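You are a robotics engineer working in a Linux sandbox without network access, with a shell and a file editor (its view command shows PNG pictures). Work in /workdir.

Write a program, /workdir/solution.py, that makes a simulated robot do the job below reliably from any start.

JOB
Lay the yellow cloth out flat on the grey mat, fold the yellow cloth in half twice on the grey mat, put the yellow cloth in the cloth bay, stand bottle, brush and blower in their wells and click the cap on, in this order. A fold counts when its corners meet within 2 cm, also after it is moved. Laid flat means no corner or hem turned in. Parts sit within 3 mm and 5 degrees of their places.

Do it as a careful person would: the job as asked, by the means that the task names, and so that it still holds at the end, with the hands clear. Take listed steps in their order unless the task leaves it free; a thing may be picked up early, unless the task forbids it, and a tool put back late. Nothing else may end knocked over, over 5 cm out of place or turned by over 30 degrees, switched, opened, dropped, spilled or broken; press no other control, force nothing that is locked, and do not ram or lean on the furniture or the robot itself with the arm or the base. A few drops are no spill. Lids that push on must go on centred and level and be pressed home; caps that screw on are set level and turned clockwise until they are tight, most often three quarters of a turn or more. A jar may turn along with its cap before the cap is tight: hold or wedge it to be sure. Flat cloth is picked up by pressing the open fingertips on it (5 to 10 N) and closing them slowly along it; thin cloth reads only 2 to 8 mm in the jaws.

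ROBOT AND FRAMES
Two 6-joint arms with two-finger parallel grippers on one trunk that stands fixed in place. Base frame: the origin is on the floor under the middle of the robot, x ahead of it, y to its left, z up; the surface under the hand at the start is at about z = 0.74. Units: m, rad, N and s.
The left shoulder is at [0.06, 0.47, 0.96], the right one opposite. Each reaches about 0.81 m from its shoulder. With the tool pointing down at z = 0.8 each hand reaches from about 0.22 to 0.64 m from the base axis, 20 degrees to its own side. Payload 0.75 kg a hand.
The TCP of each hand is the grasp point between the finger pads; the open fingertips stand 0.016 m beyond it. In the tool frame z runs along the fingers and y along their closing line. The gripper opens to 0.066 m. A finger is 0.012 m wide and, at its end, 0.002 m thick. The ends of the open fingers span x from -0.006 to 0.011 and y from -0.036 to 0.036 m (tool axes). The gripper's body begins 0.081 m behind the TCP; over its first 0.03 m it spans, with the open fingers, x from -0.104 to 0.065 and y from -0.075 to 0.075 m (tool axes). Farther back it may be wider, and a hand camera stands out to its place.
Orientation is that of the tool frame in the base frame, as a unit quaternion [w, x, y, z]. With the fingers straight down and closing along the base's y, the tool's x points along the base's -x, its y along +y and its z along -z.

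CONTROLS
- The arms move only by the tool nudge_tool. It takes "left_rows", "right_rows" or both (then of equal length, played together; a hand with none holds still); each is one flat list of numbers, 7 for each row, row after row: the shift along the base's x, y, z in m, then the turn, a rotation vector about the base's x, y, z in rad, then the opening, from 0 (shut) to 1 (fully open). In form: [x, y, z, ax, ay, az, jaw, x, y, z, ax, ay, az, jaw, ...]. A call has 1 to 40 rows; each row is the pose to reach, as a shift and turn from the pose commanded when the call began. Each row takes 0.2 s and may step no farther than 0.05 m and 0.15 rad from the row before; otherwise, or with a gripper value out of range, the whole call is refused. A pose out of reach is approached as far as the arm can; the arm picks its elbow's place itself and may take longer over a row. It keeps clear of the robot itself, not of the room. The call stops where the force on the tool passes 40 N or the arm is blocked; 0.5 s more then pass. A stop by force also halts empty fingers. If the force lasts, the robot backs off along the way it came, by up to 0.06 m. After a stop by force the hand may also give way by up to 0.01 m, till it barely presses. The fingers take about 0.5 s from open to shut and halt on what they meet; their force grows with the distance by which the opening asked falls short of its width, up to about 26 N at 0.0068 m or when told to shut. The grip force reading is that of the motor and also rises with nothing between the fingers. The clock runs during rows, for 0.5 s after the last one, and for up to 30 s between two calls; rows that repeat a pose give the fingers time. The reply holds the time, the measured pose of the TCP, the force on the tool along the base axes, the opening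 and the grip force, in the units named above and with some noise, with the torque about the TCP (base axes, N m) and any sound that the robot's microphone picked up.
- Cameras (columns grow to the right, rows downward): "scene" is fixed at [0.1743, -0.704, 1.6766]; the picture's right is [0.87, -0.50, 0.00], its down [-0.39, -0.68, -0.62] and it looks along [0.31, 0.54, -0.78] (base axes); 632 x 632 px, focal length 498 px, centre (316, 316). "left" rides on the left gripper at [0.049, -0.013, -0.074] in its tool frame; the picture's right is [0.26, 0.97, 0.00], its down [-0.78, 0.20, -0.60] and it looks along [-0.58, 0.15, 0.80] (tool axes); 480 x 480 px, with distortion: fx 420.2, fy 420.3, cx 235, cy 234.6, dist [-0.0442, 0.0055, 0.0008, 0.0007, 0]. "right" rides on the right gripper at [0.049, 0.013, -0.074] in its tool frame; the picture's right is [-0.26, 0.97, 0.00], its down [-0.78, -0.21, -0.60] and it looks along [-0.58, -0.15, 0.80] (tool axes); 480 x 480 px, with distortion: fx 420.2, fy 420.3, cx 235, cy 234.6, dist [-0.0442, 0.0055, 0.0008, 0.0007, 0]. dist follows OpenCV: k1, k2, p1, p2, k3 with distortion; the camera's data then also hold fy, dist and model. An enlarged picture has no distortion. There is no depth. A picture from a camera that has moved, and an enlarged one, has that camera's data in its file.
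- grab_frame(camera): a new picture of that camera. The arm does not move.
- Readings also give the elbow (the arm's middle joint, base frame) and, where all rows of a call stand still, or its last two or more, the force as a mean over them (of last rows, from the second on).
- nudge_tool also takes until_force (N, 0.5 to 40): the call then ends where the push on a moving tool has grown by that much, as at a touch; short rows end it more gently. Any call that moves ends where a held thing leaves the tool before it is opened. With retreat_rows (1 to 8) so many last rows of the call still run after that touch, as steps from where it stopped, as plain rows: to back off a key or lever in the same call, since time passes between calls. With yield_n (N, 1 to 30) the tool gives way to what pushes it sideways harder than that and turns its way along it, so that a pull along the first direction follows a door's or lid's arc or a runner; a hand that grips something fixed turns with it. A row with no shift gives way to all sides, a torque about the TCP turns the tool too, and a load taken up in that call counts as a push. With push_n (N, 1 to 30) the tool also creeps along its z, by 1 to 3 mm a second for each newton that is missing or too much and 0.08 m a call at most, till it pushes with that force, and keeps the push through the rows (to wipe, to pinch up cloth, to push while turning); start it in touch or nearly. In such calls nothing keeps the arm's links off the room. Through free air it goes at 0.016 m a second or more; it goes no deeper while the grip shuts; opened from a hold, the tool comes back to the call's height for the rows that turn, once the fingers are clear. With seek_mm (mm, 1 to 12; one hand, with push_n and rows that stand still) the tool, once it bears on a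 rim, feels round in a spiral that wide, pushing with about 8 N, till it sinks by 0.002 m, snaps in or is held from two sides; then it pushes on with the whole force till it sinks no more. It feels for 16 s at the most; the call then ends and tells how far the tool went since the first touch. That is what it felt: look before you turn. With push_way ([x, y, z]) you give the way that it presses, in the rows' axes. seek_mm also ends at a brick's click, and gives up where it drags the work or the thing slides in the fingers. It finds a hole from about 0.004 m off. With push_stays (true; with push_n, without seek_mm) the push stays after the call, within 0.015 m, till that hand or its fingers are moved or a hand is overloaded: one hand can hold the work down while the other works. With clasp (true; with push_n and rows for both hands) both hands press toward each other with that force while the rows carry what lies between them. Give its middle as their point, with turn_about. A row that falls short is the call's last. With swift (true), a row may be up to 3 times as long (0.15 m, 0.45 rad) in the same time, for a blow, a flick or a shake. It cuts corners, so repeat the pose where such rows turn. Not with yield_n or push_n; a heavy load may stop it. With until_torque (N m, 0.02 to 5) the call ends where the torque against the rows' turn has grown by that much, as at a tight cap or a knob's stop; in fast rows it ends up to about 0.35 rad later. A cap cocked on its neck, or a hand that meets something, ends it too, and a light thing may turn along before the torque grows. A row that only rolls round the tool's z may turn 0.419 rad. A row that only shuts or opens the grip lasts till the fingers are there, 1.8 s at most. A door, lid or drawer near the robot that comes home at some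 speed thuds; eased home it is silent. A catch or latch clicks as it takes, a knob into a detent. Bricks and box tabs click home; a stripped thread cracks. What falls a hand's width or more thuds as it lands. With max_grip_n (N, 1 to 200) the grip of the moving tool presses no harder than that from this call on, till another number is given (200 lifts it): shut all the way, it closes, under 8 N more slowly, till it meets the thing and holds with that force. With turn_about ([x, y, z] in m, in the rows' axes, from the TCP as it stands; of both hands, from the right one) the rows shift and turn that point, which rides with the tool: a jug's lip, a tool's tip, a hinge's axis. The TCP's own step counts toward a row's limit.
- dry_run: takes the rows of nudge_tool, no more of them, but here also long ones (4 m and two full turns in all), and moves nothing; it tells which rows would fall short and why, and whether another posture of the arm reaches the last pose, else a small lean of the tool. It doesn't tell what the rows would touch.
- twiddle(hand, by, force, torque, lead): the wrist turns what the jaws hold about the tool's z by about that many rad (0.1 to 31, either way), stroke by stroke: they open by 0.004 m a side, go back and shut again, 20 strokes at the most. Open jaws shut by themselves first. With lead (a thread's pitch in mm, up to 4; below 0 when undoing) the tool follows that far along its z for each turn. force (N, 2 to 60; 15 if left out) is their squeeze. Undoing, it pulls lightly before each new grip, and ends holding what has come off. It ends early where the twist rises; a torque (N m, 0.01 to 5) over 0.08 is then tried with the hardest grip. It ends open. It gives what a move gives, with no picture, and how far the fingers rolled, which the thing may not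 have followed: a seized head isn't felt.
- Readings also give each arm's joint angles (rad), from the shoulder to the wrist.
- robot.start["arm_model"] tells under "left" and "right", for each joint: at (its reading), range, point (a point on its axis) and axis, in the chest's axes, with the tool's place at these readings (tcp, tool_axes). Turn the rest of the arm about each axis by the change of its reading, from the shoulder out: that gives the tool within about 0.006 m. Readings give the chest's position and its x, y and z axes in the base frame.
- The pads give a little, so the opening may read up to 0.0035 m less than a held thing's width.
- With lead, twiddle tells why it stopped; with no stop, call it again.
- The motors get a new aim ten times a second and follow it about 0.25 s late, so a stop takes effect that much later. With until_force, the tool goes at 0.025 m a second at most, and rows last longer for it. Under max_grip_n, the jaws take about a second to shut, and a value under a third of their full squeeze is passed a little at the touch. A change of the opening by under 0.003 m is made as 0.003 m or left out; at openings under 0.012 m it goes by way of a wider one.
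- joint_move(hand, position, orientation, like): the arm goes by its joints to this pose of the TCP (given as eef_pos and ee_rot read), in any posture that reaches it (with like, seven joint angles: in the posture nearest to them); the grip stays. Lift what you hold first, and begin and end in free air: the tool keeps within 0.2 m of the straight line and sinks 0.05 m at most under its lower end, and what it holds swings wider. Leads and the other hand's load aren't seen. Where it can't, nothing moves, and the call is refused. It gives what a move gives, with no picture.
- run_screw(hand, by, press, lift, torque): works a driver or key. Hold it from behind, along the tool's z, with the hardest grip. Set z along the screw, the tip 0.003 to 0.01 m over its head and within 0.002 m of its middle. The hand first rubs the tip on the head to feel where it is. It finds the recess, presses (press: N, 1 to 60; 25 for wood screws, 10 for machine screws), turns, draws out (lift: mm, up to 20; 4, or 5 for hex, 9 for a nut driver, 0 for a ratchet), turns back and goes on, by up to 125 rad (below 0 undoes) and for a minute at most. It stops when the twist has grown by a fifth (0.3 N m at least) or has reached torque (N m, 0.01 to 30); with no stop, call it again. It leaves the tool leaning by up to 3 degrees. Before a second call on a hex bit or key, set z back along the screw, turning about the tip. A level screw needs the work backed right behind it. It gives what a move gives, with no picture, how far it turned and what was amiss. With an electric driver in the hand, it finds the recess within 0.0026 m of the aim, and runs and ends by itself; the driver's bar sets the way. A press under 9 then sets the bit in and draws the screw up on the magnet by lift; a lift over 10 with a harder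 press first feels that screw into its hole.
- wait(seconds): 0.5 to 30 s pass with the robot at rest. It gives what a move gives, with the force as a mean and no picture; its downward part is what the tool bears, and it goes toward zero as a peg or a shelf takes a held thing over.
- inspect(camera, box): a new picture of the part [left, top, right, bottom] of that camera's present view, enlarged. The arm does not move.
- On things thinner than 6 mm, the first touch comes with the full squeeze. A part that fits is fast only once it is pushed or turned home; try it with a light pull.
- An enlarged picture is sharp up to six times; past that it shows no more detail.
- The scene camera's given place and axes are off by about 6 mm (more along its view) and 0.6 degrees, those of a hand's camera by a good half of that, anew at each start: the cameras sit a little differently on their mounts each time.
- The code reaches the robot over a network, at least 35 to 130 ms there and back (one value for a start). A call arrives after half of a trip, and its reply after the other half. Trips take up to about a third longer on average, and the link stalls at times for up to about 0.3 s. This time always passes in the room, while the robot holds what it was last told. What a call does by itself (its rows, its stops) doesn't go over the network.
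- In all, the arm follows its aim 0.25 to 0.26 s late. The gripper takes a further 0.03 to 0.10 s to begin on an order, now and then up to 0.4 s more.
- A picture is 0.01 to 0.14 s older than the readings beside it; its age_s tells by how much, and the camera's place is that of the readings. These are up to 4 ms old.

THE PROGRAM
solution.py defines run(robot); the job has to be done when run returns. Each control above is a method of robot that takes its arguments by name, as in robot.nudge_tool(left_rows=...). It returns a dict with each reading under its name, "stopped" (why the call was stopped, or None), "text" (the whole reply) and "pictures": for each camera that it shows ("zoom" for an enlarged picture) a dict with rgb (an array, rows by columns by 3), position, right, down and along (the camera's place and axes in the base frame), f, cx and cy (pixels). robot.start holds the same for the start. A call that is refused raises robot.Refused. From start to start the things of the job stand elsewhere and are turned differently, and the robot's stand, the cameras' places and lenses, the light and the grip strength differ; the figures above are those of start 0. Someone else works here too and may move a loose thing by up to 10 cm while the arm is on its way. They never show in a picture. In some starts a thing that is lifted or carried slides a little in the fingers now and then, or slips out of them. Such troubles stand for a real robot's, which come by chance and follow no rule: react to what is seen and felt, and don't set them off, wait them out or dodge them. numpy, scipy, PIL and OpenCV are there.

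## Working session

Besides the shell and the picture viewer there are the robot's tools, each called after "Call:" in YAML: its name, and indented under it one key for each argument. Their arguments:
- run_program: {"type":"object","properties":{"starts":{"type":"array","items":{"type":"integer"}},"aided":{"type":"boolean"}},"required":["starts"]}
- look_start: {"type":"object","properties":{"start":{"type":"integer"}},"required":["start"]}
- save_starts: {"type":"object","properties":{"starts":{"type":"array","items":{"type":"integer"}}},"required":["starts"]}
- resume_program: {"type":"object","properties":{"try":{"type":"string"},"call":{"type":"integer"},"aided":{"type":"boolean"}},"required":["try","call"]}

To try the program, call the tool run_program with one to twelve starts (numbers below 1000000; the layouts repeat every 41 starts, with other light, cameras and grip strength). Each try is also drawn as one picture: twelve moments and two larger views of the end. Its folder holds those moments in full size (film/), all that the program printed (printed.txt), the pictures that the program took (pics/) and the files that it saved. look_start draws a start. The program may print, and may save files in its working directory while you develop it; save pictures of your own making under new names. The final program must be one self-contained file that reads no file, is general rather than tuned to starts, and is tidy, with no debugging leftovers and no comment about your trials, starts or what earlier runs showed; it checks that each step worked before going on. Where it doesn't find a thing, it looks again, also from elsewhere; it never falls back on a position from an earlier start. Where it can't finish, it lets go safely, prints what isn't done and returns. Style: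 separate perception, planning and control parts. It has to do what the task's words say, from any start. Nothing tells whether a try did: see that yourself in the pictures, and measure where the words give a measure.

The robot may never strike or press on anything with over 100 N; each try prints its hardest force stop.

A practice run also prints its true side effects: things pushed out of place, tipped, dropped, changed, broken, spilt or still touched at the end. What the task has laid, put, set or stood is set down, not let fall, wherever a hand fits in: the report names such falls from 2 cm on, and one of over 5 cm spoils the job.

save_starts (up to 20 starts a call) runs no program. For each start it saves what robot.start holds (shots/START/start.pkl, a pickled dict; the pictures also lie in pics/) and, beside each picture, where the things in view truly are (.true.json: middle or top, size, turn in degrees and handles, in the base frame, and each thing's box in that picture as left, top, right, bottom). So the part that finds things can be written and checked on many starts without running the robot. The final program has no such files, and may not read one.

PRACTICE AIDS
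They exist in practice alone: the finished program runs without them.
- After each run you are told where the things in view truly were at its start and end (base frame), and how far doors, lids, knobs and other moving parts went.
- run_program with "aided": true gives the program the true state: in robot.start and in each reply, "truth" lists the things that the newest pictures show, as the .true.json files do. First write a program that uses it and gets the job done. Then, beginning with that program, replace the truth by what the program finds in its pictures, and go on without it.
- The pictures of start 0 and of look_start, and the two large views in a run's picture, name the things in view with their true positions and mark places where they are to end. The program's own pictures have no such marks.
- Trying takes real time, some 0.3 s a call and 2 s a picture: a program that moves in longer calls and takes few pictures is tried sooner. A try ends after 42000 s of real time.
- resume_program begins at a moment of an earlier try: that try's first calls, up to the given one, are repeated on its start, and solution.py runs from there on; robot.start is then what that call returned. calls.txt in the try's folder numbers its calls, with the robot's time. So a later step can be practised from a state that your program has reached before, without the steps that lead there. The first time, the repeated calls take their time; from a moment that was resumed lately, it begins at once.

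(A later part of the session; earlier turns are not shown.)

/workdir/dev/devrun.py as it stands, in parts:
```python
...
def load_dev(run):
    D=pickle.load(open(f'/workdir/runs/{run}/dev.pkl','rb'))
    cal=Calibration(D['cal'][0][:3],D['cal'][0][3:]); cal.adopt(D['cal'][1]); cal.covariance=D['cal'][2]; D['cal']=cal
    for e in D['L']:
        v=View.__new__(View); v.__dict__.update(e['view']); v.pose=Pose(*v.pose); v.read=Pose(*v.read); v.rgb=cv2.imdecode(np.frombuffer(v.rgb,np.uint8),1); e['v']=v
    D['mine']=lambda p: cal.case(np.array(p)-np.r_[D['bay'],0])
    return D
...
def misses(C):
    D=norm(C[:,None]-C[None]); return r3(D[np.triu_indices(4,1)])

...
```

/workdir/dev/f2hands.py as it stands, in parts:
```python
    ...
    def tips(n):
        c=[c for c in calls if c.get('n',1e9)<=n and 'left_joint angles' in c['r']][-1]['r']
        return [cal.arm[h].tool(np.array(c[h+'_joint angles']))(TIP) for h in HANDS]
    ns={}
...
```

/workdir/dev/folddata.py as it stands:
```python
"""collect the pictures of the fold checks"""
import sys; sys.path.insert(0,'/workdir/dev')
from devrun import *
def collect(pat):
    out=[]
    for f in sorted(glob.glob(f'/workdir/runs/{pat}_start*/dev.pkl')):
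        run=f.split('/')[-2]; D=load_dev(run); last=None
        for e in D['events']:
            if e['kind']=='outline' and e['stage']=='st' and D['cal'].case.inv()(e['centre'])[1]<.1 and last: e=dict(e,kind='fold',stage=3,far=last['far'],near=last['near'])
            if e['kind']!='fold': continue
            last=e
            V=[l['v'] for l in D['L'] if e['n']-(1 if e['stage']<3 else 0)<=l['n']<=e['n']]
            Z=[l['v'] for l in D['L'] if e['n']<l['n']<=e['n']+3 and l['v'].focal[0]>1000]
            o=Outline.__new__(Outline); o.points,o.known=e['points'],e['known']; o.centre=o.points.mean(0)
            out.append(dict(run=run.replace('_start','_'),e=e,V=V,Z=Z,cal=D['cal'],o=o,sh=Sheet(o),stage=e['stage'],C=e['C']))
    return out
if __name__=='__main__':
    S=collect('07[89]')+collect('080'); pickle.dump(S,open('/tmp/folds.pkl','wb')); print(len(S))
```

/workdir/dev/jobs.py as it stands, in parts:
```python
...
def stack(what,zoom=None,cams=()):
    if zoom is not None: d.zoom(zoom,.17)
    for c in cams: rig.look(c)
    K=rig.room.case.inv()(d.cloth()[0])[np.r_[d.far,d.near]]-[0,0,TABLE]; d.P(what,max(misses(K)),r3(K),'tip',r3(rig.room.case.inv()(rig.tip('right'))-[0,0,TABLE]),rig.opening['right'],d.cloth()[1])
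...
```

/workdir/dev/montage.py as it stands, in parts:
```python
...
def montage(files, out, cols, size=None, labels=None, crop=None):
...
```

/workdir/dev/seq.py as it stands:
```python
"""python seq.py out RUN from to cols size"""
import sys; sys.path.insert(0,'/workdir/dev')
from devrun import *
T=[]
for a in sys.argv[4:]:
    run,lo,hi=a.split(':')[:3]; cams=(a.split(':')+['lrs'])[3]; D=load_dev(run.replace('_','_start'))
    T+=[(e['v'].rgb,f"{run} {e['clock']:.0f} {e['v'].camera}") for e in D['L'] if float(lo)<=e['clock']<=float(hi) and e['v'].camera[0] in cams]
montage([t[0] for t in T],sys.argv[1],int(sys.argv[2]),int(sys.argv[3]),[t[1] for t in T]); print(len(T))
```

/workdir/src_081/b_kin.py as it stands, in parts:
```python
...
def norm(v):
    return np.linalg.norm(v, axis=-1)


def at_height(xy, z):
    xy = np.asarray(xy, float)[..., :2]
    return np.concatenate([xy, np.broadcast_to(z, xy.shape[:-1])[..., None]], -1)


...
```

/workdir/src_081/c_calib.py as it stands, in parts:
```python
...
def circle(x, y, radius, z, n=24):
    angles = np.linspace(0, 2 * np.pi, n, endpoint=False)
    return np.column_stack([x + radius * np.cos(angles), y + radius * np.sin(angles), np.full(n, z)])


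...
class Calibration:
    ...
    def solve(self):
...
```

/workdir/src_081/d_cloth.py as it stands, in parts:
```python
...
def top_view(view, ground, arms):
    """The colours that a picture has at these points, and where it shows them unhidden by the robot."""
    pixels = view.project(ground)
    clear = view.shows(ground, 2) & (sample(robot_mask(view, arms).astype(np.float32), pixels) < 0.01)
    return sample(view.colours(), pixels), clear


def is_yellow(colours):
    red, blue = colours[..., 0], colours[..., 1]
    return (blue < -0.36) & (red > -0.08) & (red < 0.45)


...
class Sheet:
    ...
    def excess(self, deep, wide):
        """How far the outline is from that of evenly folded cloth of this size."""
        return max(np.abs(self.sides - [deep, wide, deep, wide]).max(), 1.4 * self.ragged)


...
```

```bash
cd /workdir/dev; sed -i "s/np.array(c\[h+'_joint angles'\])/read_joints(h,c)/" f2hands.py; python f2hands.py 078 079 080 081
```

```text
078_208 strip -317,-161   -3,-157 -321,  -6 | down L  -38, -27 R  -46,-138 z23 | F2 -149,-163    4,-135  -22,  21 -172,  -9 bay 16
078_212 strip -320,-159   -2,-165 -322, -10 | down L  -33, -26 R  -30,-148 z21 | F2 -155,-161    3,-171   13,  -3 -154,  -8 bay 15
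078_214 strip -319,-140    6,-164 -312,   7 | down L  -32, -16 R  -28,-128 z23 | F2 -147,-150   20,-167   -9,  12 -156,   4 bay 29
078_215 strip -318,-154   -1,-163 -319,  -3 | down L  -26, -23 R  -27,-132 z21 | F2 -155,-152    6,-169   13,  11 -147,   5 bay 15
078_219 strip -321,-171   -5,-154 -326, -20 | down L  -35, -31 R  -43,-140 z21 | F2 -161,-154   -2,-159   -2,   8 -158,  -7 bay 10
078_222 strip -319,-160   -2,-155 -321,  -7 | down L  -44, -20 R  -51,-127 z22 | F2 -158,-156   -4,-152   -4,   6 -167,  -3 bay 24
078_231 strip -318,-155    0,-166 -318,  -8 | down L  -26, -23 R  -29,-123 z21 | F2 -153,-151    4,-164    6,  13 -156,   2 bay 30
078_242 strip -315,-149    2,-166 -314,   0 | down L  -28, -25 R  -32,-139 z21 | F2 -150,-146    7,-172    4,   7 -160,   0 bay 11
079_214 strip -318,-159   -2,-153 -320,  -9 | down L  -32, -22 R  -32,-140 z21 | F2 -153,-152    8,-159   13,  11 -151,  -2 bay 19
079_217 strip -322,-152   -5,-165 -327,  -5 | down L  -36, -32 R  -39,-146 z21 | F2 -158,-172    1,-173   -8,  -4 -166, -19 bay 13
079_222 strip -318,-164   -5,-153 -323,  -5 | down L  -44, -24 R  -50,-132 z21 | F2 -155,-162   -3,-158  -16,   3 -177, -12 bay 28
079_226 strip -317,-152   -3,-166 -320,  -8 | down L  -35, -30 R  -40,-143 z22 | F2 -159,-163    2,-160   -9,   3 -158,  -8 bay 17
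079_242 strip -318,-153    0,-167 -318,  -8 | down L  -25, -25 R  -28,-142 z21 | F2 -150,-157    9,-170    5,   3 -158,  -6 bay 9
079_246 strip -321,-149   -1,-165 -322,  -3 | down L  -34, -25 R  -38,-120 z21 | F2 -159,-142   -3,-167    3,  11 -157,  13 bay 20
079_252 strip -318,-146    0,-166 -318,   2 | down L  -35, -16 R  -36,-114 z21 | F2 -153,-150    6,-167    3,  19 -157,  10 bay 35
079_259 strip -322,-158   -9,-161 -330, -10 | down L  -34, -32 R  -38,-146 z22 | F2 -163,-169   -2,-176    0,  -5 -167, -14 bay 21
079_274 strip -316,-154   -4,-160 -321,  -6 | down L  -29, -22 R  -36,-124 z22 | F2 -156,-152    4,-160   10,  22 -154,   2 bay 15
079_284 strip -320,-163   -7,-170 -327, -21 | down L  -27, -16 R  -33,-120 z22 | F2 -157,-163    7,-173    1,  14 -159,  -8 bay 39
080_295 strip -318,-154   -7,-161 -325,  -2 | down L  -32, -24 R  -36,-136 z21 | F2 -157,-152   16,-156  -17,  16 -159,   1 bay 17
080_298 strip -318,-149   -1,-165 -319,   0 | down L  -25, -26 R  -29,-134 z23 | F2 -152,-150   13,-173    5,  12 -152,  -5 bay 16
080_311 strip -319,-147    0,-157 -319,   9 | down L  -37, -19 R  -41,-139 z22 | F2 -151,-157    6,-161   -9,   9 -161,  -3 bay 39
080_314 strip -319,-151   -1,-164 -320,  -3 | down L  -26, -24 R  -30,-135 z20 | F2 -151,-155    6,-167    0,   9 -163,  -2 bay 9
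080_320 strip -320,-159   -3,-156 -323,  -6 | down L  -34, -25 R  -38,-134 z22 | F2 -156,-160   -2,-163    4,  14 -158,  -8 bay 11
080_323 strip -320,-155   -2,-162 -322,  -3 | down L  -28, -23 R  -31,-135 z21 | F2 -157,-155   22,-162   -7,  12 -153,   0 bay 21
080_327 strip -317,-151   -2,-150 -319,   2 | down L  -35, -15 R  -41,-120 z22 | F2 -155,-144  -10,-147   19,  14 -154,  12 bay 49
081_329 strip -320,-154    1,-154 -319,  -2 | down L  -26, -22 R  -27,-144 z21 | F2 -151,-156   19,-179   -9,   2 -157,  -6 bay 17
081_333 strip -321,-145    2,-142 -318,  10 | down L  -24, -24 R  -29,-135 z21 | F2 -156,-152   19,-161   -5,   8 -159,  -3 bay 33
081_335 strip -317,-157    2,-167 -316,  -7 | down L  -29, -25 R  -30,-142 z22 | F2 -151,-159   14,-166   -6,   6 -152,  -6 bay 30
081_340 strip -322,-162    1,-154 -322, -13 | down L  -48, -22 R  -47,-125 z23 | F2 -157,-149   -1,-164  -11,  14 -163,   0 bay 61
081_342 strip -319,-159    0,-163 -319,  -9 | down L  -31, -28 R  -33,-138 z21 | F2 -154,-157    8,-159   -1,   9 -157,  -1 bay 9
081_344 strip -320,-163    0,-155 -320, -11 | down L  -34, -24 R  -37,-135 z22 | F2 -159,-156   -4,-156   -1,   3 -155,  -2 bay 23
081_349 strip -318,-158    0,-156 -318,  -8 | down L  -27, -27 R  -29,-139 z20 | F2 -151,-159    7,-167    9,   9 -153,  -7 bay 12
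081_350 strip -318,-157    0,-156 -317,  -6 | down L  -29, -21 R  -34,-141 z22 | F2 -153,-157    2,-163    2,  12 -155,  -7 bay 15
081_352 strip -318,-153    0,-149 -318,  -1 | down L  -31, -22 R  -34,-139 z20 | F2 -157,-154   -1,-160    9,   6 -155,  -3 bay 23
081_357 strip -317,-166   -2,-154 -319, -14 | down L  -29, -27 R  -30,-142 z22 | F2 -146,-163   14,-154   -3,   9 -159,  -9 bay 15
081_358 strip -318,-145    0,-159 -318,   0 | down L  -28, -23 R  -28,-138 z23 | F2 -149,-154   10,-165    4,   7 -153,  -3 bay 12
081_362 strip -319,-141    6,-148 -313,  13 | down L  -33, -19 R  -33,-132 z21 | F2 -153,-142   19,-168   -9,  12 -156,   3 bay 30
```

```bash
cd /workdir/dev; python - <<'EOF'
from devrun import *
for run,lo,hi in (('081_start333',395,460),('081_start362',318,382),('081_start349',330,391)):
    D=load_dev(run); print(run,[(round(e['clock']),e['v'].camera[0],int(e['v'].focal[0])) for e in D['L'] if lo<=e['clock']<=hi])
EOF
python seq.py /tmp/a.png 7 280 081_333:394:460 081_362:318:382 081_349:330:391
```

```text
081_start333 [(395, 'l', 420), (405, 'l', 420), (411, 'r', 420), (420, 'l', 420), (420, 'r', 420), (420, 's', 2771), (420, 'l', 2486), (420, 'r', 2515), (425, 'r', 420), (439, 'r', 420), (441, 'r', 420), (452, 's', 1562), (454, 'r', 420), (456, 'r', 420), (458, 'r', 420)]
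081_start362 [(319, 'l', 420), (328, 'l', 420), (335, 'r', 420), (343, 'l', 420), (343, 'r', 420), (343, 's', 4726), (343, 'l', 2488), (343, 'r', 2515), (347, 'r', 420), (362, 'r', 420), (364, 'r', 420), (374, 's', 3169), (377, 'r', 420), (379, 'r', 420), (381, 'r', 420)]
081_start349 [(331, 'l', 420), (339, 'l', 420), (346, 'r', 420), (354, 'l', 420), (354, 'r', 420), (354, 's', 3962), (354, 'l', 2473), (354, 'r', 2515), (358, 'r', 420), (371, 'r', 420), (373, 'r', 420), (384, 's', 2580), (386, 'r', 420), (388, 'r', 420), (390, 'r', 420)]
45
```

View /tmp/a.png

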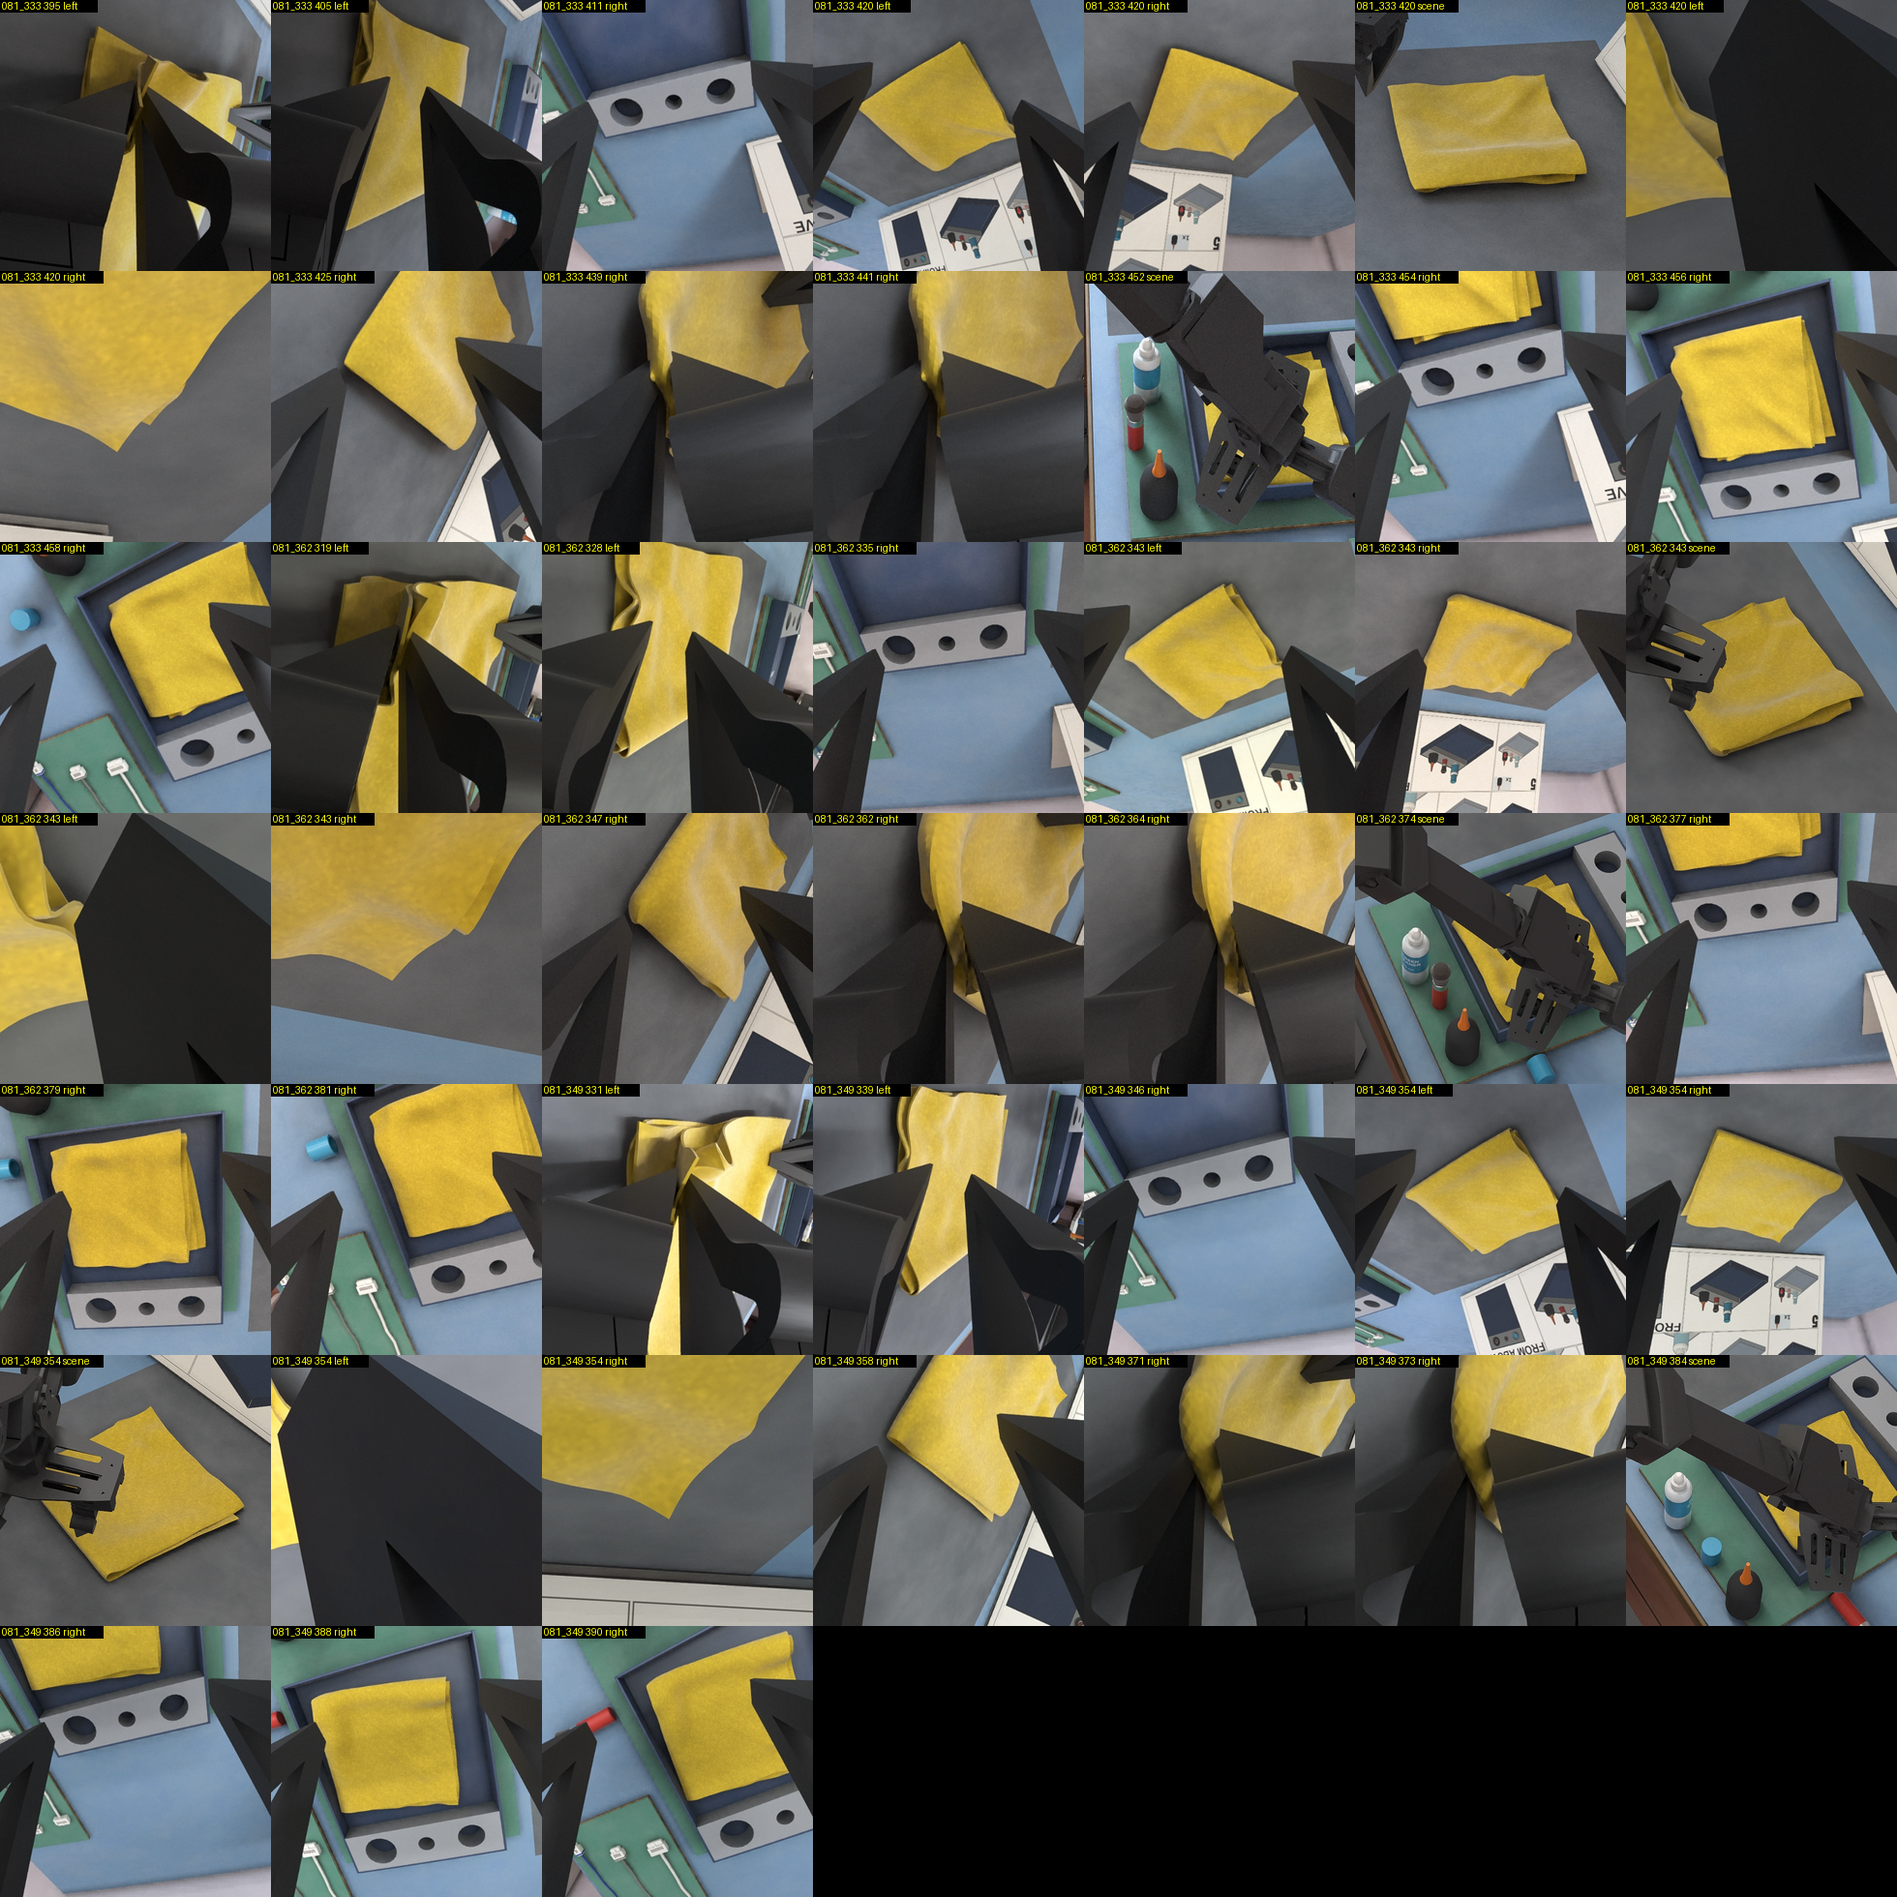

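```bash
cd /workdir/dev; cat > baydata.py <<'EOF'
from folddata import *
def bays():
    S=sum((collect(p) for p in ('078','079','080','081')),[]); out=[]
    for s in S:
        if s['stage']==3:
            D=load_dev(s['run'].replace('_','_start')); n=s['e']['n']
            V=[l['v'] for l in D['L'] if n-4<=l['n']<=n and l['v'].camera=='right' and l['v'].focal[0]<1000 and l['stage']=='st']
            def seen(v): 
                G=at_height(s['sh'].centre+np.random.RandomState(0).uniform(-.08,.1,(400,3)),BAY_FLOOR+.008); return top_view(v,G,s['cal'].arm)[1].mean()
            s['V']=sorted(V,key=seen)[::-1][:1]
        out.append(s)
    return out
if __name__=='__main__':
    S=bays(); pickle.dump(S,open('/tmp/folds.pkl','wb')); print(len(S))
EOF
python baydata.py; cat > t_bay.py <<'EOF'
from folddata import *
S=pickle.load(open('/tmp/folds.pkl','rb'))
def rect(s,v,z,cell=.0007):
    sh=s['sh']; a,b=np.meshgrid(np.arange(.105,-.085,-cell),np.arange(.105,-.085,-cell),indexing='ij')
    G=at_height(sh.centre+a[...,None]*sh.ahead+b[...,None]*sh.across,z); col,clear=top_view(v,G,s['cal'].arm)
    g=col[...,2]; m=np.median(g[is_yellow(col)&clear]); img=np.clip(190+(g-m)*330,0,255).astype(np.uint8); img=np.dstack([img]*3).copy(); img[~is_yellow(col)]=(20,20,80)
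    for k,c in enumerate(np.r_[s['e']['far'],s['e']['near']]):
        p=s['C'][c]-sh.centre; cv2.circle(img,(int((.105-p@sh.across)/cell),int((.105-p@sh.ahead)/cell)),2,[(255,0,0),(255,128,0),(0,200,0),(0,255,255)][k],-1)
    return img
T=[];N=[]
for s in sorted([s for s in S if s['stage']==3],key=lambda s:max(misses(s['C']))):
    T.append(rect(s,s['V'][0],BAY_FLOOR+.008)); N.append('%s %d/%d e%d'%(s['run'],max(misses(s['C']*[1,1,0])),max(misses(s['C'])),1000*s['sh'].excess(.155,.153)))
montage(T,'/tmp/a.png',7,272,N)
EOF
python t_bay.py
```

```text
129
```

View /tmp/a.png

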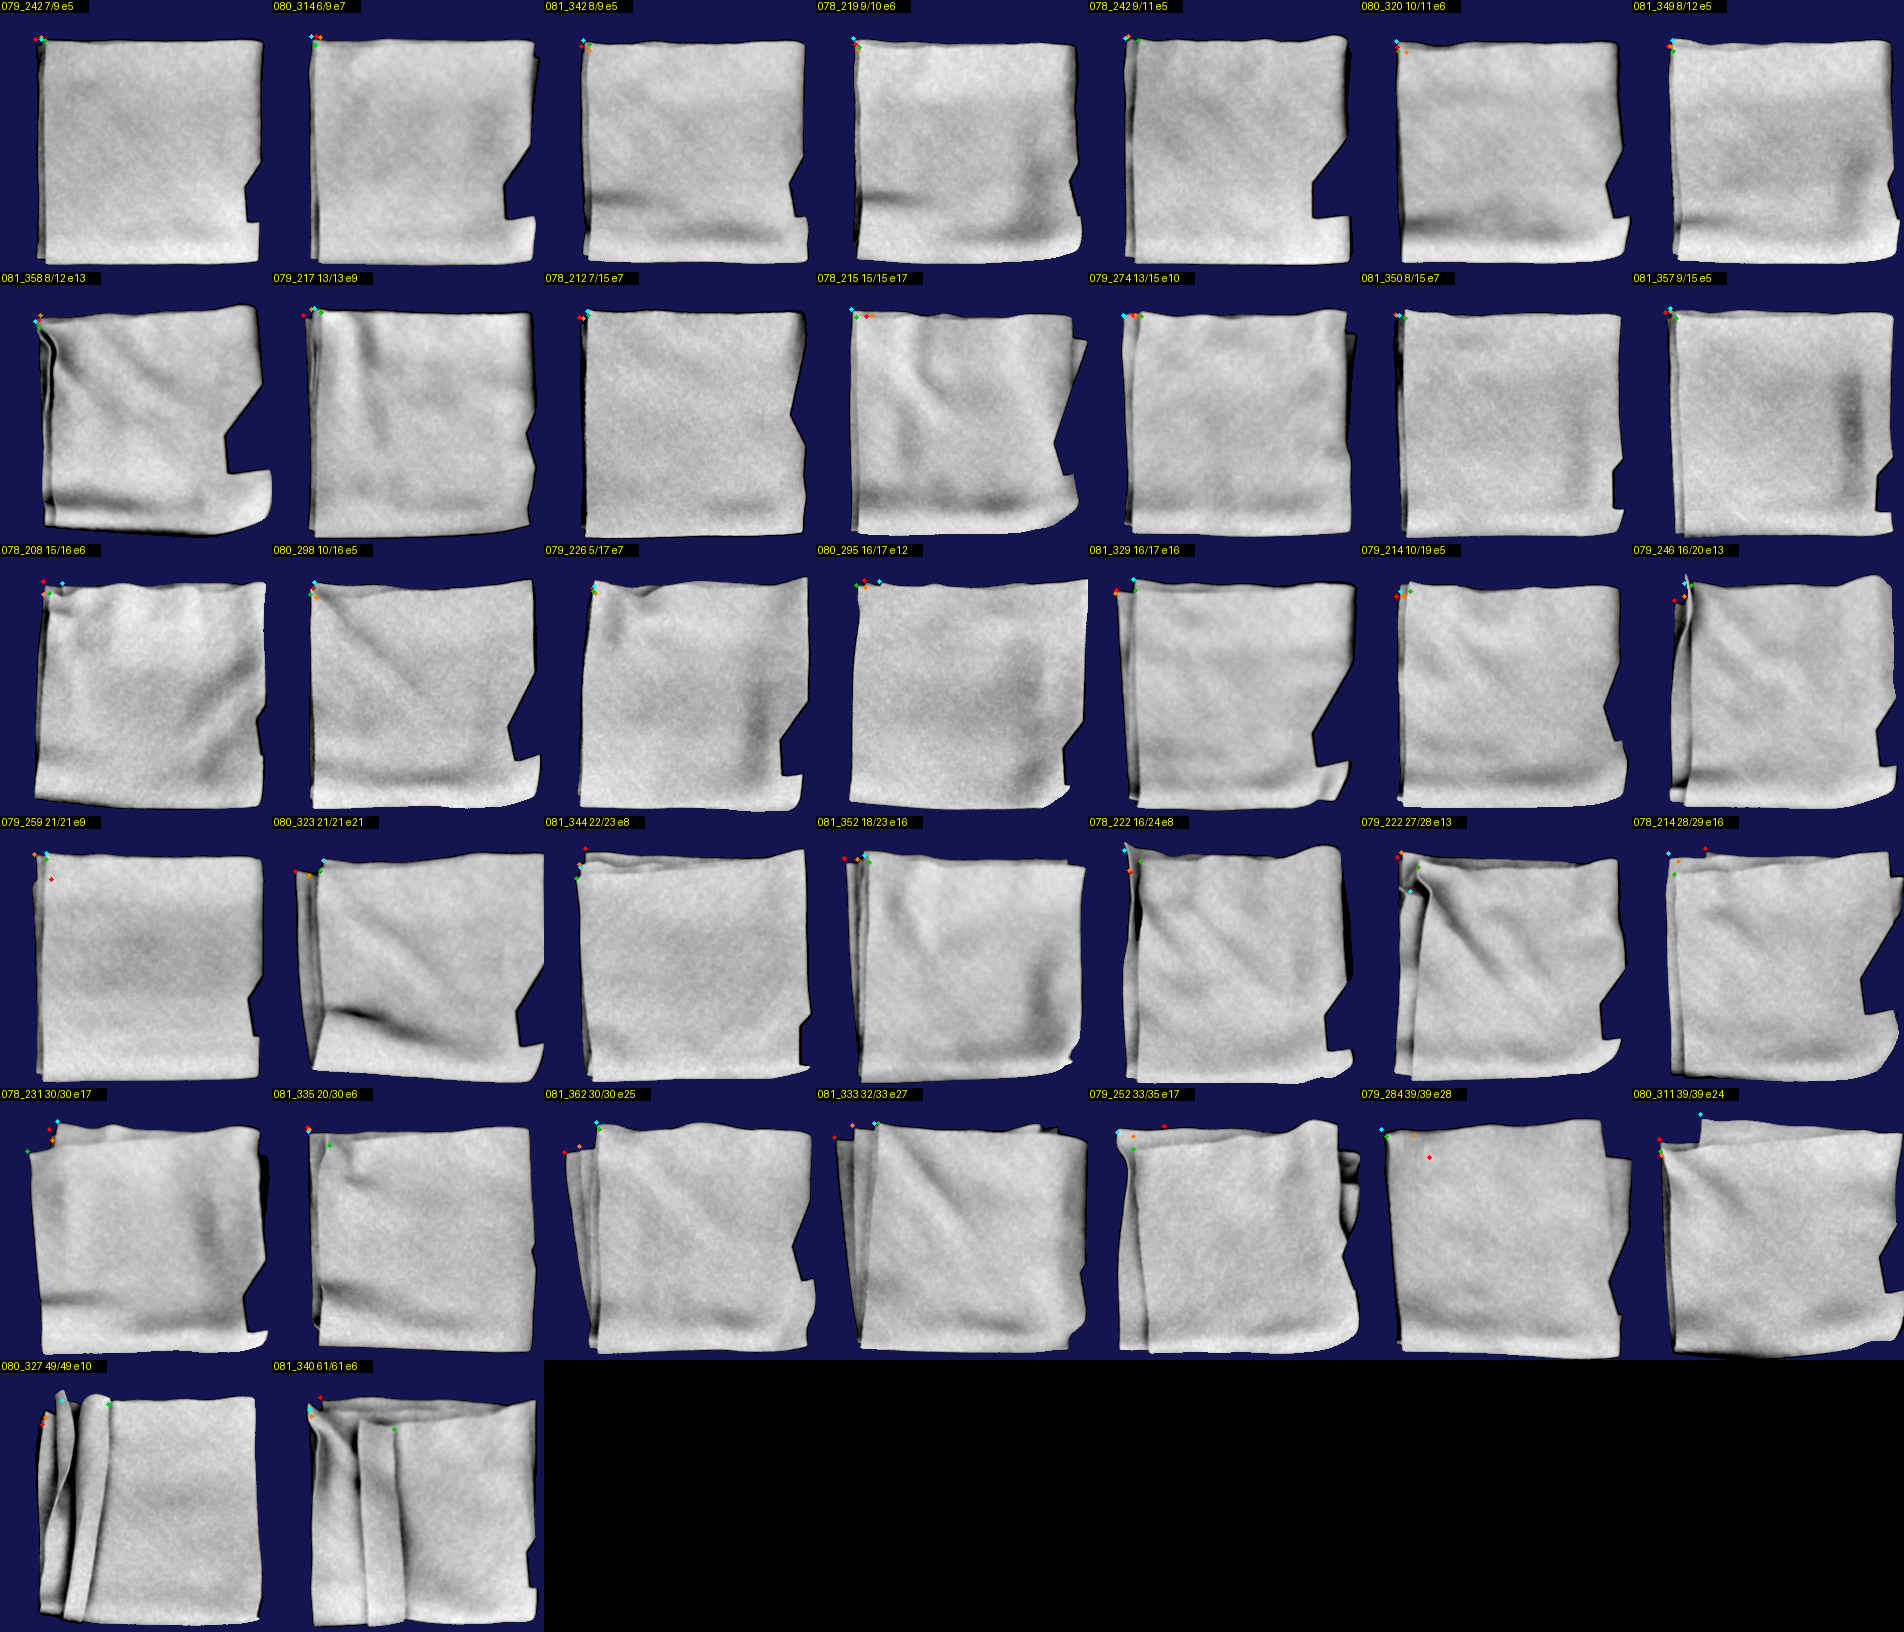

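```bash
cd /workdir/dev; sed -n 1,94p ../src/d_cloth.py; sed -n 175,230p ../src/d_cloth.py; for f in ../runs/07[89]_*/log.txt ../runs/08[01]_*/log.txt; do awk -v f=$f '/F2 max/{gsub(/[\[\]]/,"");t=$2;n=$1} /clamped square/{gsub(/[\[\]]/,""); if($1-n>19) print f,$1-n,$2-t,$5}' $f; done
```

```text
# ======================================================================================================
# Perception: the leaflet and the cloth
# ======================================================================================================
def ground_grid(corner, shape, cell, z):
    return at_height(np.asarray(corner) + cell * np.stack(np.indices(shape), -1), z)


def top_view(view, ground, arms):
    """The colours that a picture has at these points, and where it shows them unhidden by the robot."""
    pixels = view.project(ground)
    clear = view.shows(ground, 2) & (sample(robot_mask(view, arms).astype(np.float32), pixels) < 0.01)
    return sample(view.colours(), pixels), clear


def is_yellow(colours):
    red, blue = colours[..., 0], colours[..., 1]
    return (blue < -0.36) & (red > -0.08) & (red < 0.45)


def far_corner(view, guess, way, outward):
    """The strip's far corner near a guess, as a hand sees it past the cloth that it holds; or None."""
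    along, out = np.meshgrid(np.arange(-0.03, 0.03, 0.001), np.arange(-0.02, 0.04, 0.001))
    ground = at_height(guess + along[..., None] * way + out[..., None] * outward, TABLE + 0.005)
    cloth = ndimage.binary_opening(is_yellow(sample(view.colours(), view.project(ground))) & view.shows(ground, 2))
    if cloth.sum() < 30:
        return None
    side = np.percentile(np.where(cloth, out, -1).max(0)[cloth.any(0)], 70)
    cloth &= out > side - 0.02
    return guess + side * outward + np.median(np.where(cloth, along, -1).max(1)[cloth.any(1)]) * way


def find_leaflet(views, calibration):
    """The frame at the middle of the leaflet's foot, with x into the leaflet; None if it is not seen."""
    cell, corner, shape = 0.005, np.array([-0.05, -0.6]), (120, 240)
    ground = calibration.mat(ground_grid(corner, shape, cell, TABLE))
    white, seen = np.zeros(shape, np.float32), np.zeros(shape, np.float32)
    for view in views:
        colours, clear = top_view(view, ground, calibration.arm)
        table = table_colour(colours[clear])
        if table is not None:
            red, blue, light = (colours - table).transpose(2, 0, 1)
            white += clear & (red > 0.1) & (blue < -0.1) & (blue > -0.6) & (light > 0.05)
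            seen += clear
    white /= np.maximum(seen, 1)
    local = ground_grid(-cell * np.array([20, 52]), (41, 105), cell, 0.0)
    best = (0.25, None)
    for yaw in np.radians(np.arange(-24, 25, 1.0)):
        x, y = (local @ rot_z(yaw))[..., :2].transpose(2, 0, 1)
        pattern = np.where((x > -0.02) & (x < 0.015) & (np.abs(y) < LEAFLET_HALF + 0.03), -1.0, 0.0)
        pattern[(x > 0) & (x < 0.015) & (np.abs(y) < LEAFLET_HALF)] = 1
        scores = cv2.matchTemplate(white, pattern.astype(np.float32), cv2.TM_CCORR) / (pattern > 0).sum()
        if scores.max() > best[0]:
            index = np.array(np.unravel_index(scores.argmax(), scores.shape))
            best = (scores.max(), calibration.mat @ Pose(at_height(corner + cell * (index + [20, 52]), 0.0), rot_z(yaw)))
    return best[1]


class Tip:
    """A point where the cloth's outline turns sharply; `angles` are taken over 12, 30 and 70 mm of the outline."""

    def __init__(self, index, point, out, angles):
        self.index, self.point, self.out, self.angles = index, point, out, angles
        near, middle, far = np.degrees(angles)
        self.square = near < 125 and abs(middle - 90) < 22 and far > 65
        sharp = np.clip((150 - near) / 45, 0.1, 1)
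        self.score = sharp * np.clip((135 - middle) / 35, 0.05, 1) * np.clip((150 - far) / 50, 0.2, 1)
        self.depth = np.interp(middle, [50, 80], [0.014, 0.018])  # how far in it is pinched, and with what opening
        self.opening = np.clip(2 * self.depth * np.tan(min(angles[1], 2.0) / 2) + 0.016, 0.028, 0.046)


class Outline:
    """The cloth's outline on a level plane: what is yellow in every picture that shows it."""
    CELL, CORNER, SHAPE = 0.002, np.array([0.17, -0.75]), (360, 720)

    def __init__(self, views, calibration, z=TABLE + 0.002, detail=None):
        """With `detail`, only the surroundings of that point are traced, on a finer grid."""
        if detail is not None:
            self.CELL, self.CORNER, self.SHAPE = 0.0005, detail[:2] - 0.04, (160, 160)
        ground = ground_grid(self.CORNER, self.SHAPE, self.CELL, z)
        on_table = calibration.mat.inv()(ground)[..., 0] > -MAT_HALF - 0.022
        seen, cloth, vivid = np.zeros(self.SHAPE, bool), on_table, np.zeros(self.SHAPE, bool)
        for view in views:
            colours, clear = top_view(view, ground, calibration.arm)
            yellow = is_yellow(colours)
            seen, cloth, vivid = seen | clear, cloth & (yellow | ~clear), vivid | (clear & yellow & (colours[..., 1] < -0.7))
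        labels, count = ndimage.label(ndimage.binary_closing(cloth & seen))
        sizes = ndimage.sum(vivid, labels, np.arange(1, count + 1))
        self.found = count > 0 and sizes.max() > 25
        if not self.found:
            return
        self.mask = ndimage.binary_fill_holes(labels == sizes.argmax() + 1)
        self.area = self.mask.sum() * self.CELL ** 2
        self.centre = ground[self.mask].mean(0)
        contours = cv2.findContours(self.mask.astype(np.uint8), cv2.RETR_EXTERNAL, cv2.CHAIN_APPROX_NONE)[0]
            if np.abs(meetings[:, 2]).min() > 0.5:
                corners = at_height(meetings[:, :2] / meetings[:, 2:], TABLE)
        self.corners, self.centre = corners, corners.mean(0)
        self.sides = norm(np.roll(corners, -1, 0) - corners)  # right, far, left, near
        self.across = unit(corners[2] + corners[3] - corners[0] - corners[1])
        self.ahead = np.cross(self.across, UP)
        self.ragged = np.abs(offsets).min(1).max()  # the outline's largest departure from the edges
        self.blunt = np.array([norm(points - corner).min() for corner in corners])  # what each corner lacks

    def excess(self, deep, wide):
        """How far the outline is from that of evenly folded cloth of this size."""
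        return max(np.abs(self.sides - [deep, wide, deep, wide]).max(), 1.4 * self.ragged)


def lies_doubled(outline):
    """Whether the outline is the neat one of folded cloth, which would stay folded between two hands."""
    sheet = Sheet(outline)
    return 0.2 < outline.area / CLOTH_SIDE ** 2 < 0.58 and sheet.ragged < 0.02 and sheet.sides.min() > 0.11


class Square:
    """What the whole cloth would cover, laid along as much of the outline as it can be; it may be a little skew.

    Corners: near right, far right, far left, near left. The rim has 16 places from each corner on."""

    def __init__(self, outline, trusted=np.zeros(3)):
        """The edge that faces the direction `trusted` is preferred."""
        points, middles = outline.points[outline.known] - outline.centre, np.arange(-0.08, 0.08, 0.001)

        def two_edges(angle):
            along = points @ heading(angle) - middles[:, None]
            beyond = np.abs(along) - CLOTH_SIDE / 2 + 0.002
            scores = (np.exp(-(beyond / 0.005) ** 2) * (1 + 0.3 * np.sign(along) * (heading(angle) @ trusted))
                      - np.clip(beyond / 0.008 - 1, 0, 1)).sum(1)
            return scores.max(), angle, middles[scores.argmax()]
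        yaw = max(np.radians(np.arange(-45, 45, 1.5)), key=lambda angle: two_edges(angle)[0] + two_edges(angle + np.pi / 2)[0])
        scores, angles, offsets = np.transpose([max(two_edges(yaw + quarter + more) for more in np.radians(np.arange(-5, 5.1, 0.25)))
                                                for quarter in (0, np.pi / 2)])
        self.support = scores.sum() * outline.CELL / (4 * CLOTH_SIDE)  # the share of its rim that the outline follows
        signs = np.array([[-1, -1], [1, -1], [1, 1], [-1, 1]])
        self.corners = outline.centre + at_height((offsets + CLOTH_SIDE / 2 * signs) @ np.linalg.inv([heading(a)[:2] for a in angles]).T, 0)
        self.corners[:, 2] = TABLE
        self.pose = Pose(self.corners.mean(0), rot_z(angles.mean() - np.pi / 4))
        self.skew = angles[1] - angles[0] - np.pi / 2  # above zero, the near right and far left corners are too far apart
        self.rim = np.linspace(self.corners, np.roll(self.corners, -1, 0), 16, endpoint=False).transpose(1, 0, 2).reshape(-1, 3)
        self.lack = norm(self.rim[:, None] - outline.points).min(1)  # how far each place on the rim is from the cloth

    def faults(self, allowed):
        """The corners, and the worst place of each edge between them, where cloth is lacking."""
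        edges = [first + 3 + self.lack[first + 3:first + 14].argmax() for first in (0, 16, 32, 48)]
        return ([place for place in (0, 16, 32, 48) if self.lack[place] > allowed]
                + [place for place in edges if self.lack[place] > allowed and 3 < place % 16 < 13])

    def outward(self, place):
        corner = 16 * (place // 16)
        return unit((self.rim[place] if place == corner else self.rim[corner + 8]) - self.pose.p)
```

```bash
cd /workdir/dev; cat > t_bay2.py <<'EOF'
from folddata import *
S=pickle.load(open('/tmp/folds.pkl','rb'))
def corner_spread(view,corner,a,b,z,arms,thr=float(os.environ.get('THR',.012)),dbg=None):
    cell=.0007; steps=np.arange(-.035,.11,cell)
    u,v=np.meshgrid(steps,steps,indexing='ij')
    ground=at_height(corner-u[...,None]*a-v[...,None]*b,z)
    colours,clear=top_view(view,ground,arms)
    cloth=ndimage.binary_opening(is_yellow(colours)&clear,iterations=2)
    inner=ndimage.binary_erosion(cloth,iterations=4,border_value=1)
    light=colours[...,2][tuple(ndimage.distance_transform_edt(~inner,return_indices=True)[1])]
    lines=[];info=[]
    for shade,mask in ((light,cloth),(light.T,cloth.T)):
        step=ndimage.gaussian_filter1d(shade,1.2,0,order=1)-ndimage.gaussian_filter1d(shade,3.5,0,order=1)
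        cols=np.flatnonzero((steps>.012)&(steps<.08)); rim=np.polyfit(steps[cols],steps[mask.argmax(0)[cols]],1)
        slopes=np.arange(-.2,.21,.02); starts=steps[steps<.07]
        rows=(starts[None,:,None]+slopes[:,None,None]*steps[cols]-steps[0])/cell
        resp=np.abs(ndimage.map_coordinates(step,[rows,np.broadcast_to(cols,rows.shape)],order=1,mode='nearest').mean(2))
        peaks=np.argwhere((resp==ndimage.maximum_filter(resp,(21,15)))&(resp>thr))
        cand=[(starts[j],slopes[i],resp[i,j]) for i,j in peaks]
        best=max(cand+[(rim[1],rim[0],0)],key=lambda l:l[0]+.02*l[1]); lines.append(best)
        allp=np.argwhere((resp==ndimage.maximum_filter(resp,(21,15)))&(resp>.004)); info.append(sorted([(int(1000*(starts[j]+.02*slopes[i])),int(1000*resp[i,j])) for i,j in allp]))
    top=np.linalg.solve([[1,-lines[0][1]],[-lines[1][1],1]],[lines[0][0],lines[1][0]])
    P=np.stack([u,v],-1)[cloth]
    tips=np.array([P[(P@[np.cos(t),np.sin(t)]).argmin()] for t in (.35,.78,1.22)]+[top])
    if dbg is not None:
        img=np.dstack([np.clip(190+(light-np.median(light))*330,0,255).astype(np.uint8)]*3).copy(); img[~cloth]=(20,20,80)
        for k,t in enumerate(tips): cv2.circle(img,tuple(int(x) for x in (t[::-1]-steps[0])/cell),3,(255,0,0) if k==3 else (0,255,0),-1)
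        dbg.append(img)
    return norm(tips[:,None]-tips).max(),info
if __name__=='__main__':
  T=[];N=[]
  for s in sorted([s for s in S if s['stage']==3],key=lambda s:max(misses(s['C']))):
    sh=s['sh']; m,info=corner_spread(s['V'][0],sh.corners[2],sh.ahead,sh.across,BAY_FLOOR+.008,s['cal'].arm,dbg=T)
    N.append('%s %d/%d e%d s%d'%(s['run'],max(misses(s['C']*[1,1,0])),max(misses(s['C'])),1000*sh.excess(.155,.153),1000*m)); print(N[-1],r3(sh.sides),r3(sh.ragged),str(info).replace(' ',''))
  montage(T,'/tmp/a.png',8,208,N)
EOF
python t_bay2.py
```

```text
079_242 7/9 e5 s7 [156, 159, 158, 155] 3 [[(6,8)],[(4,37)]]
080_314 6/9 e7 s2 [158, 160, 157, 154] 3 [[(6,9)],[(4,28)]]
081_342 8/9 e5 s2 [156, 158, 153, 155] 2 [[(3,8)],[(5,26)]]
078_219 9/10 e6 s6 [152, 158, 157, 154] 5 [[(6,19)],[(3,33)]]
078_242 9/11 e5 s9 [158, 157, 158, 158] 4 [[],[(7,48)]]
080_320 10/11 e6 s8 [155, 158, 155, 157] 5 [[(7,21)],[(4,19)]]
081_349 8/12 e5 s3 [156, 158, 154, 153] 4 [[(6,9)],[(3,16)]]
081_358 8/12 e13 s13 [165, 154, 148, 148] 10 [[(4,14)],[(11,99)]]
079_217 13/13 e9 s15 [153, 162, 163, 155] 4 [[(5,9)],[(4,18),(11,21)]]
078_212 7/15 e7 s12 [156, 161, 161, 155] 4 [[],[(4,69)]]
078_215 15/15 e17 s5 [148, 171, 160, 154] 10 [[(6,12)],[(4,20)]]
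079_274 13/15 e10 s11 [157, 164, 155, 154] 7 [[(3,5),(9,4)],[(10,23)]]
081_350 8/15 e7 s10 [155, 160, 159, 155] 3 [[],[(7,59)]]
081_357 9/15 e5 s7 [156, 159, 159, 153] 4 [[(6,21)],[(7,28)]]
078_208 15/16 e6 s5 [161, 156, 153, 160] 3 [[(7,6)],[(4,61)]]
080_298 10/16 e5 s7 [153, 157, 158, 156] 4 [[(12,10)],[]]
079_226 5/17 e7 s6 [161, 157, 157, 156] 5 [[(9,4),(12,5)],[(2,10)]]
080_295 16/17 e12 s7 [160, 159, 156, 157] 9 [[],[]]
081_329 16/17 e16 s18 [157, 169, 160, 152] 7 [[(8,21)],[(13,19)]]
079_214 10/19 e5 s7 [152, 158, 157, 156] 4 [[],[(6,25)]]
079_246 16/20 e13 s20 [161, 155, 153, 152] 10 [[(6,4)],[(10,37)]]
079_259 21/21 e9 s7 [155, 163, 161, 157] 3 [[(5,7)],[(7,35)]]
080_323 21/21 e21 s23 [163, 175, 143, 168] 8 [[(2,12)],[(16,39)]]
081_344 22/23 e8 s18 [153, 157, 160, 161] 5 [[(4,11),(15,17)],[]]
081_352 18/23 e16 s17 [148, 169, 165, 152] 7 [[(3,6)],[(12,41)]]
078_222 16/24 e8 s16 [160, 156, 161, 158] 6 [[(6,12)],[(8,81)]]
079_222 27/28 e13 s25 [147, 155, 160, 158] 9 [[(7,24),(16,15)],[(3,10),(21,60)]]
078_214 28/29 e16 s11 [160, 170, 155, 148] 10 [[(0,4),(11,20)],[(7,21)]]
078_231 30/30 e17 s31 [154, 171, 160, 152] 13 [[(15,14)],[(19,4)]]
081_335 20/30 e6 s9 [160, 157, 149, 156] 3 [[(7,17)],[(7,19)]]
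081_362 30/30 e25 s31 [155, 178, 160, 153] 15 [[(4,6)],[(14,21),(28,28)]]
081_333 32/33 e27 s33 [156, 180, 159, 158] 10 [[],[(15,44),(32,16)]]
079_252 33/35 e17 s18 [156, 167, 157, 163] 13 [[(15,22)],[(7,34),(20,4)]]
079_284 39/39 e28 s3 [170, 179, 155, 156] 21 [[(5,5)],[(4,10)]]
080_311 39/39 e24 s35 [151, 169, 173, 159] 17 [[(24,15)],[(5,35)]]
080_327 49/49 e10 s48 [161, 150, 153, 155] 7 [[],[(11,44),(22,77),(47,40)]]
081_340 61/61 e6 s61 [155, 159, 161, 152] 5 [[(11,18),(22,15)],[(4,31),(32,64),(57,33)]]
```

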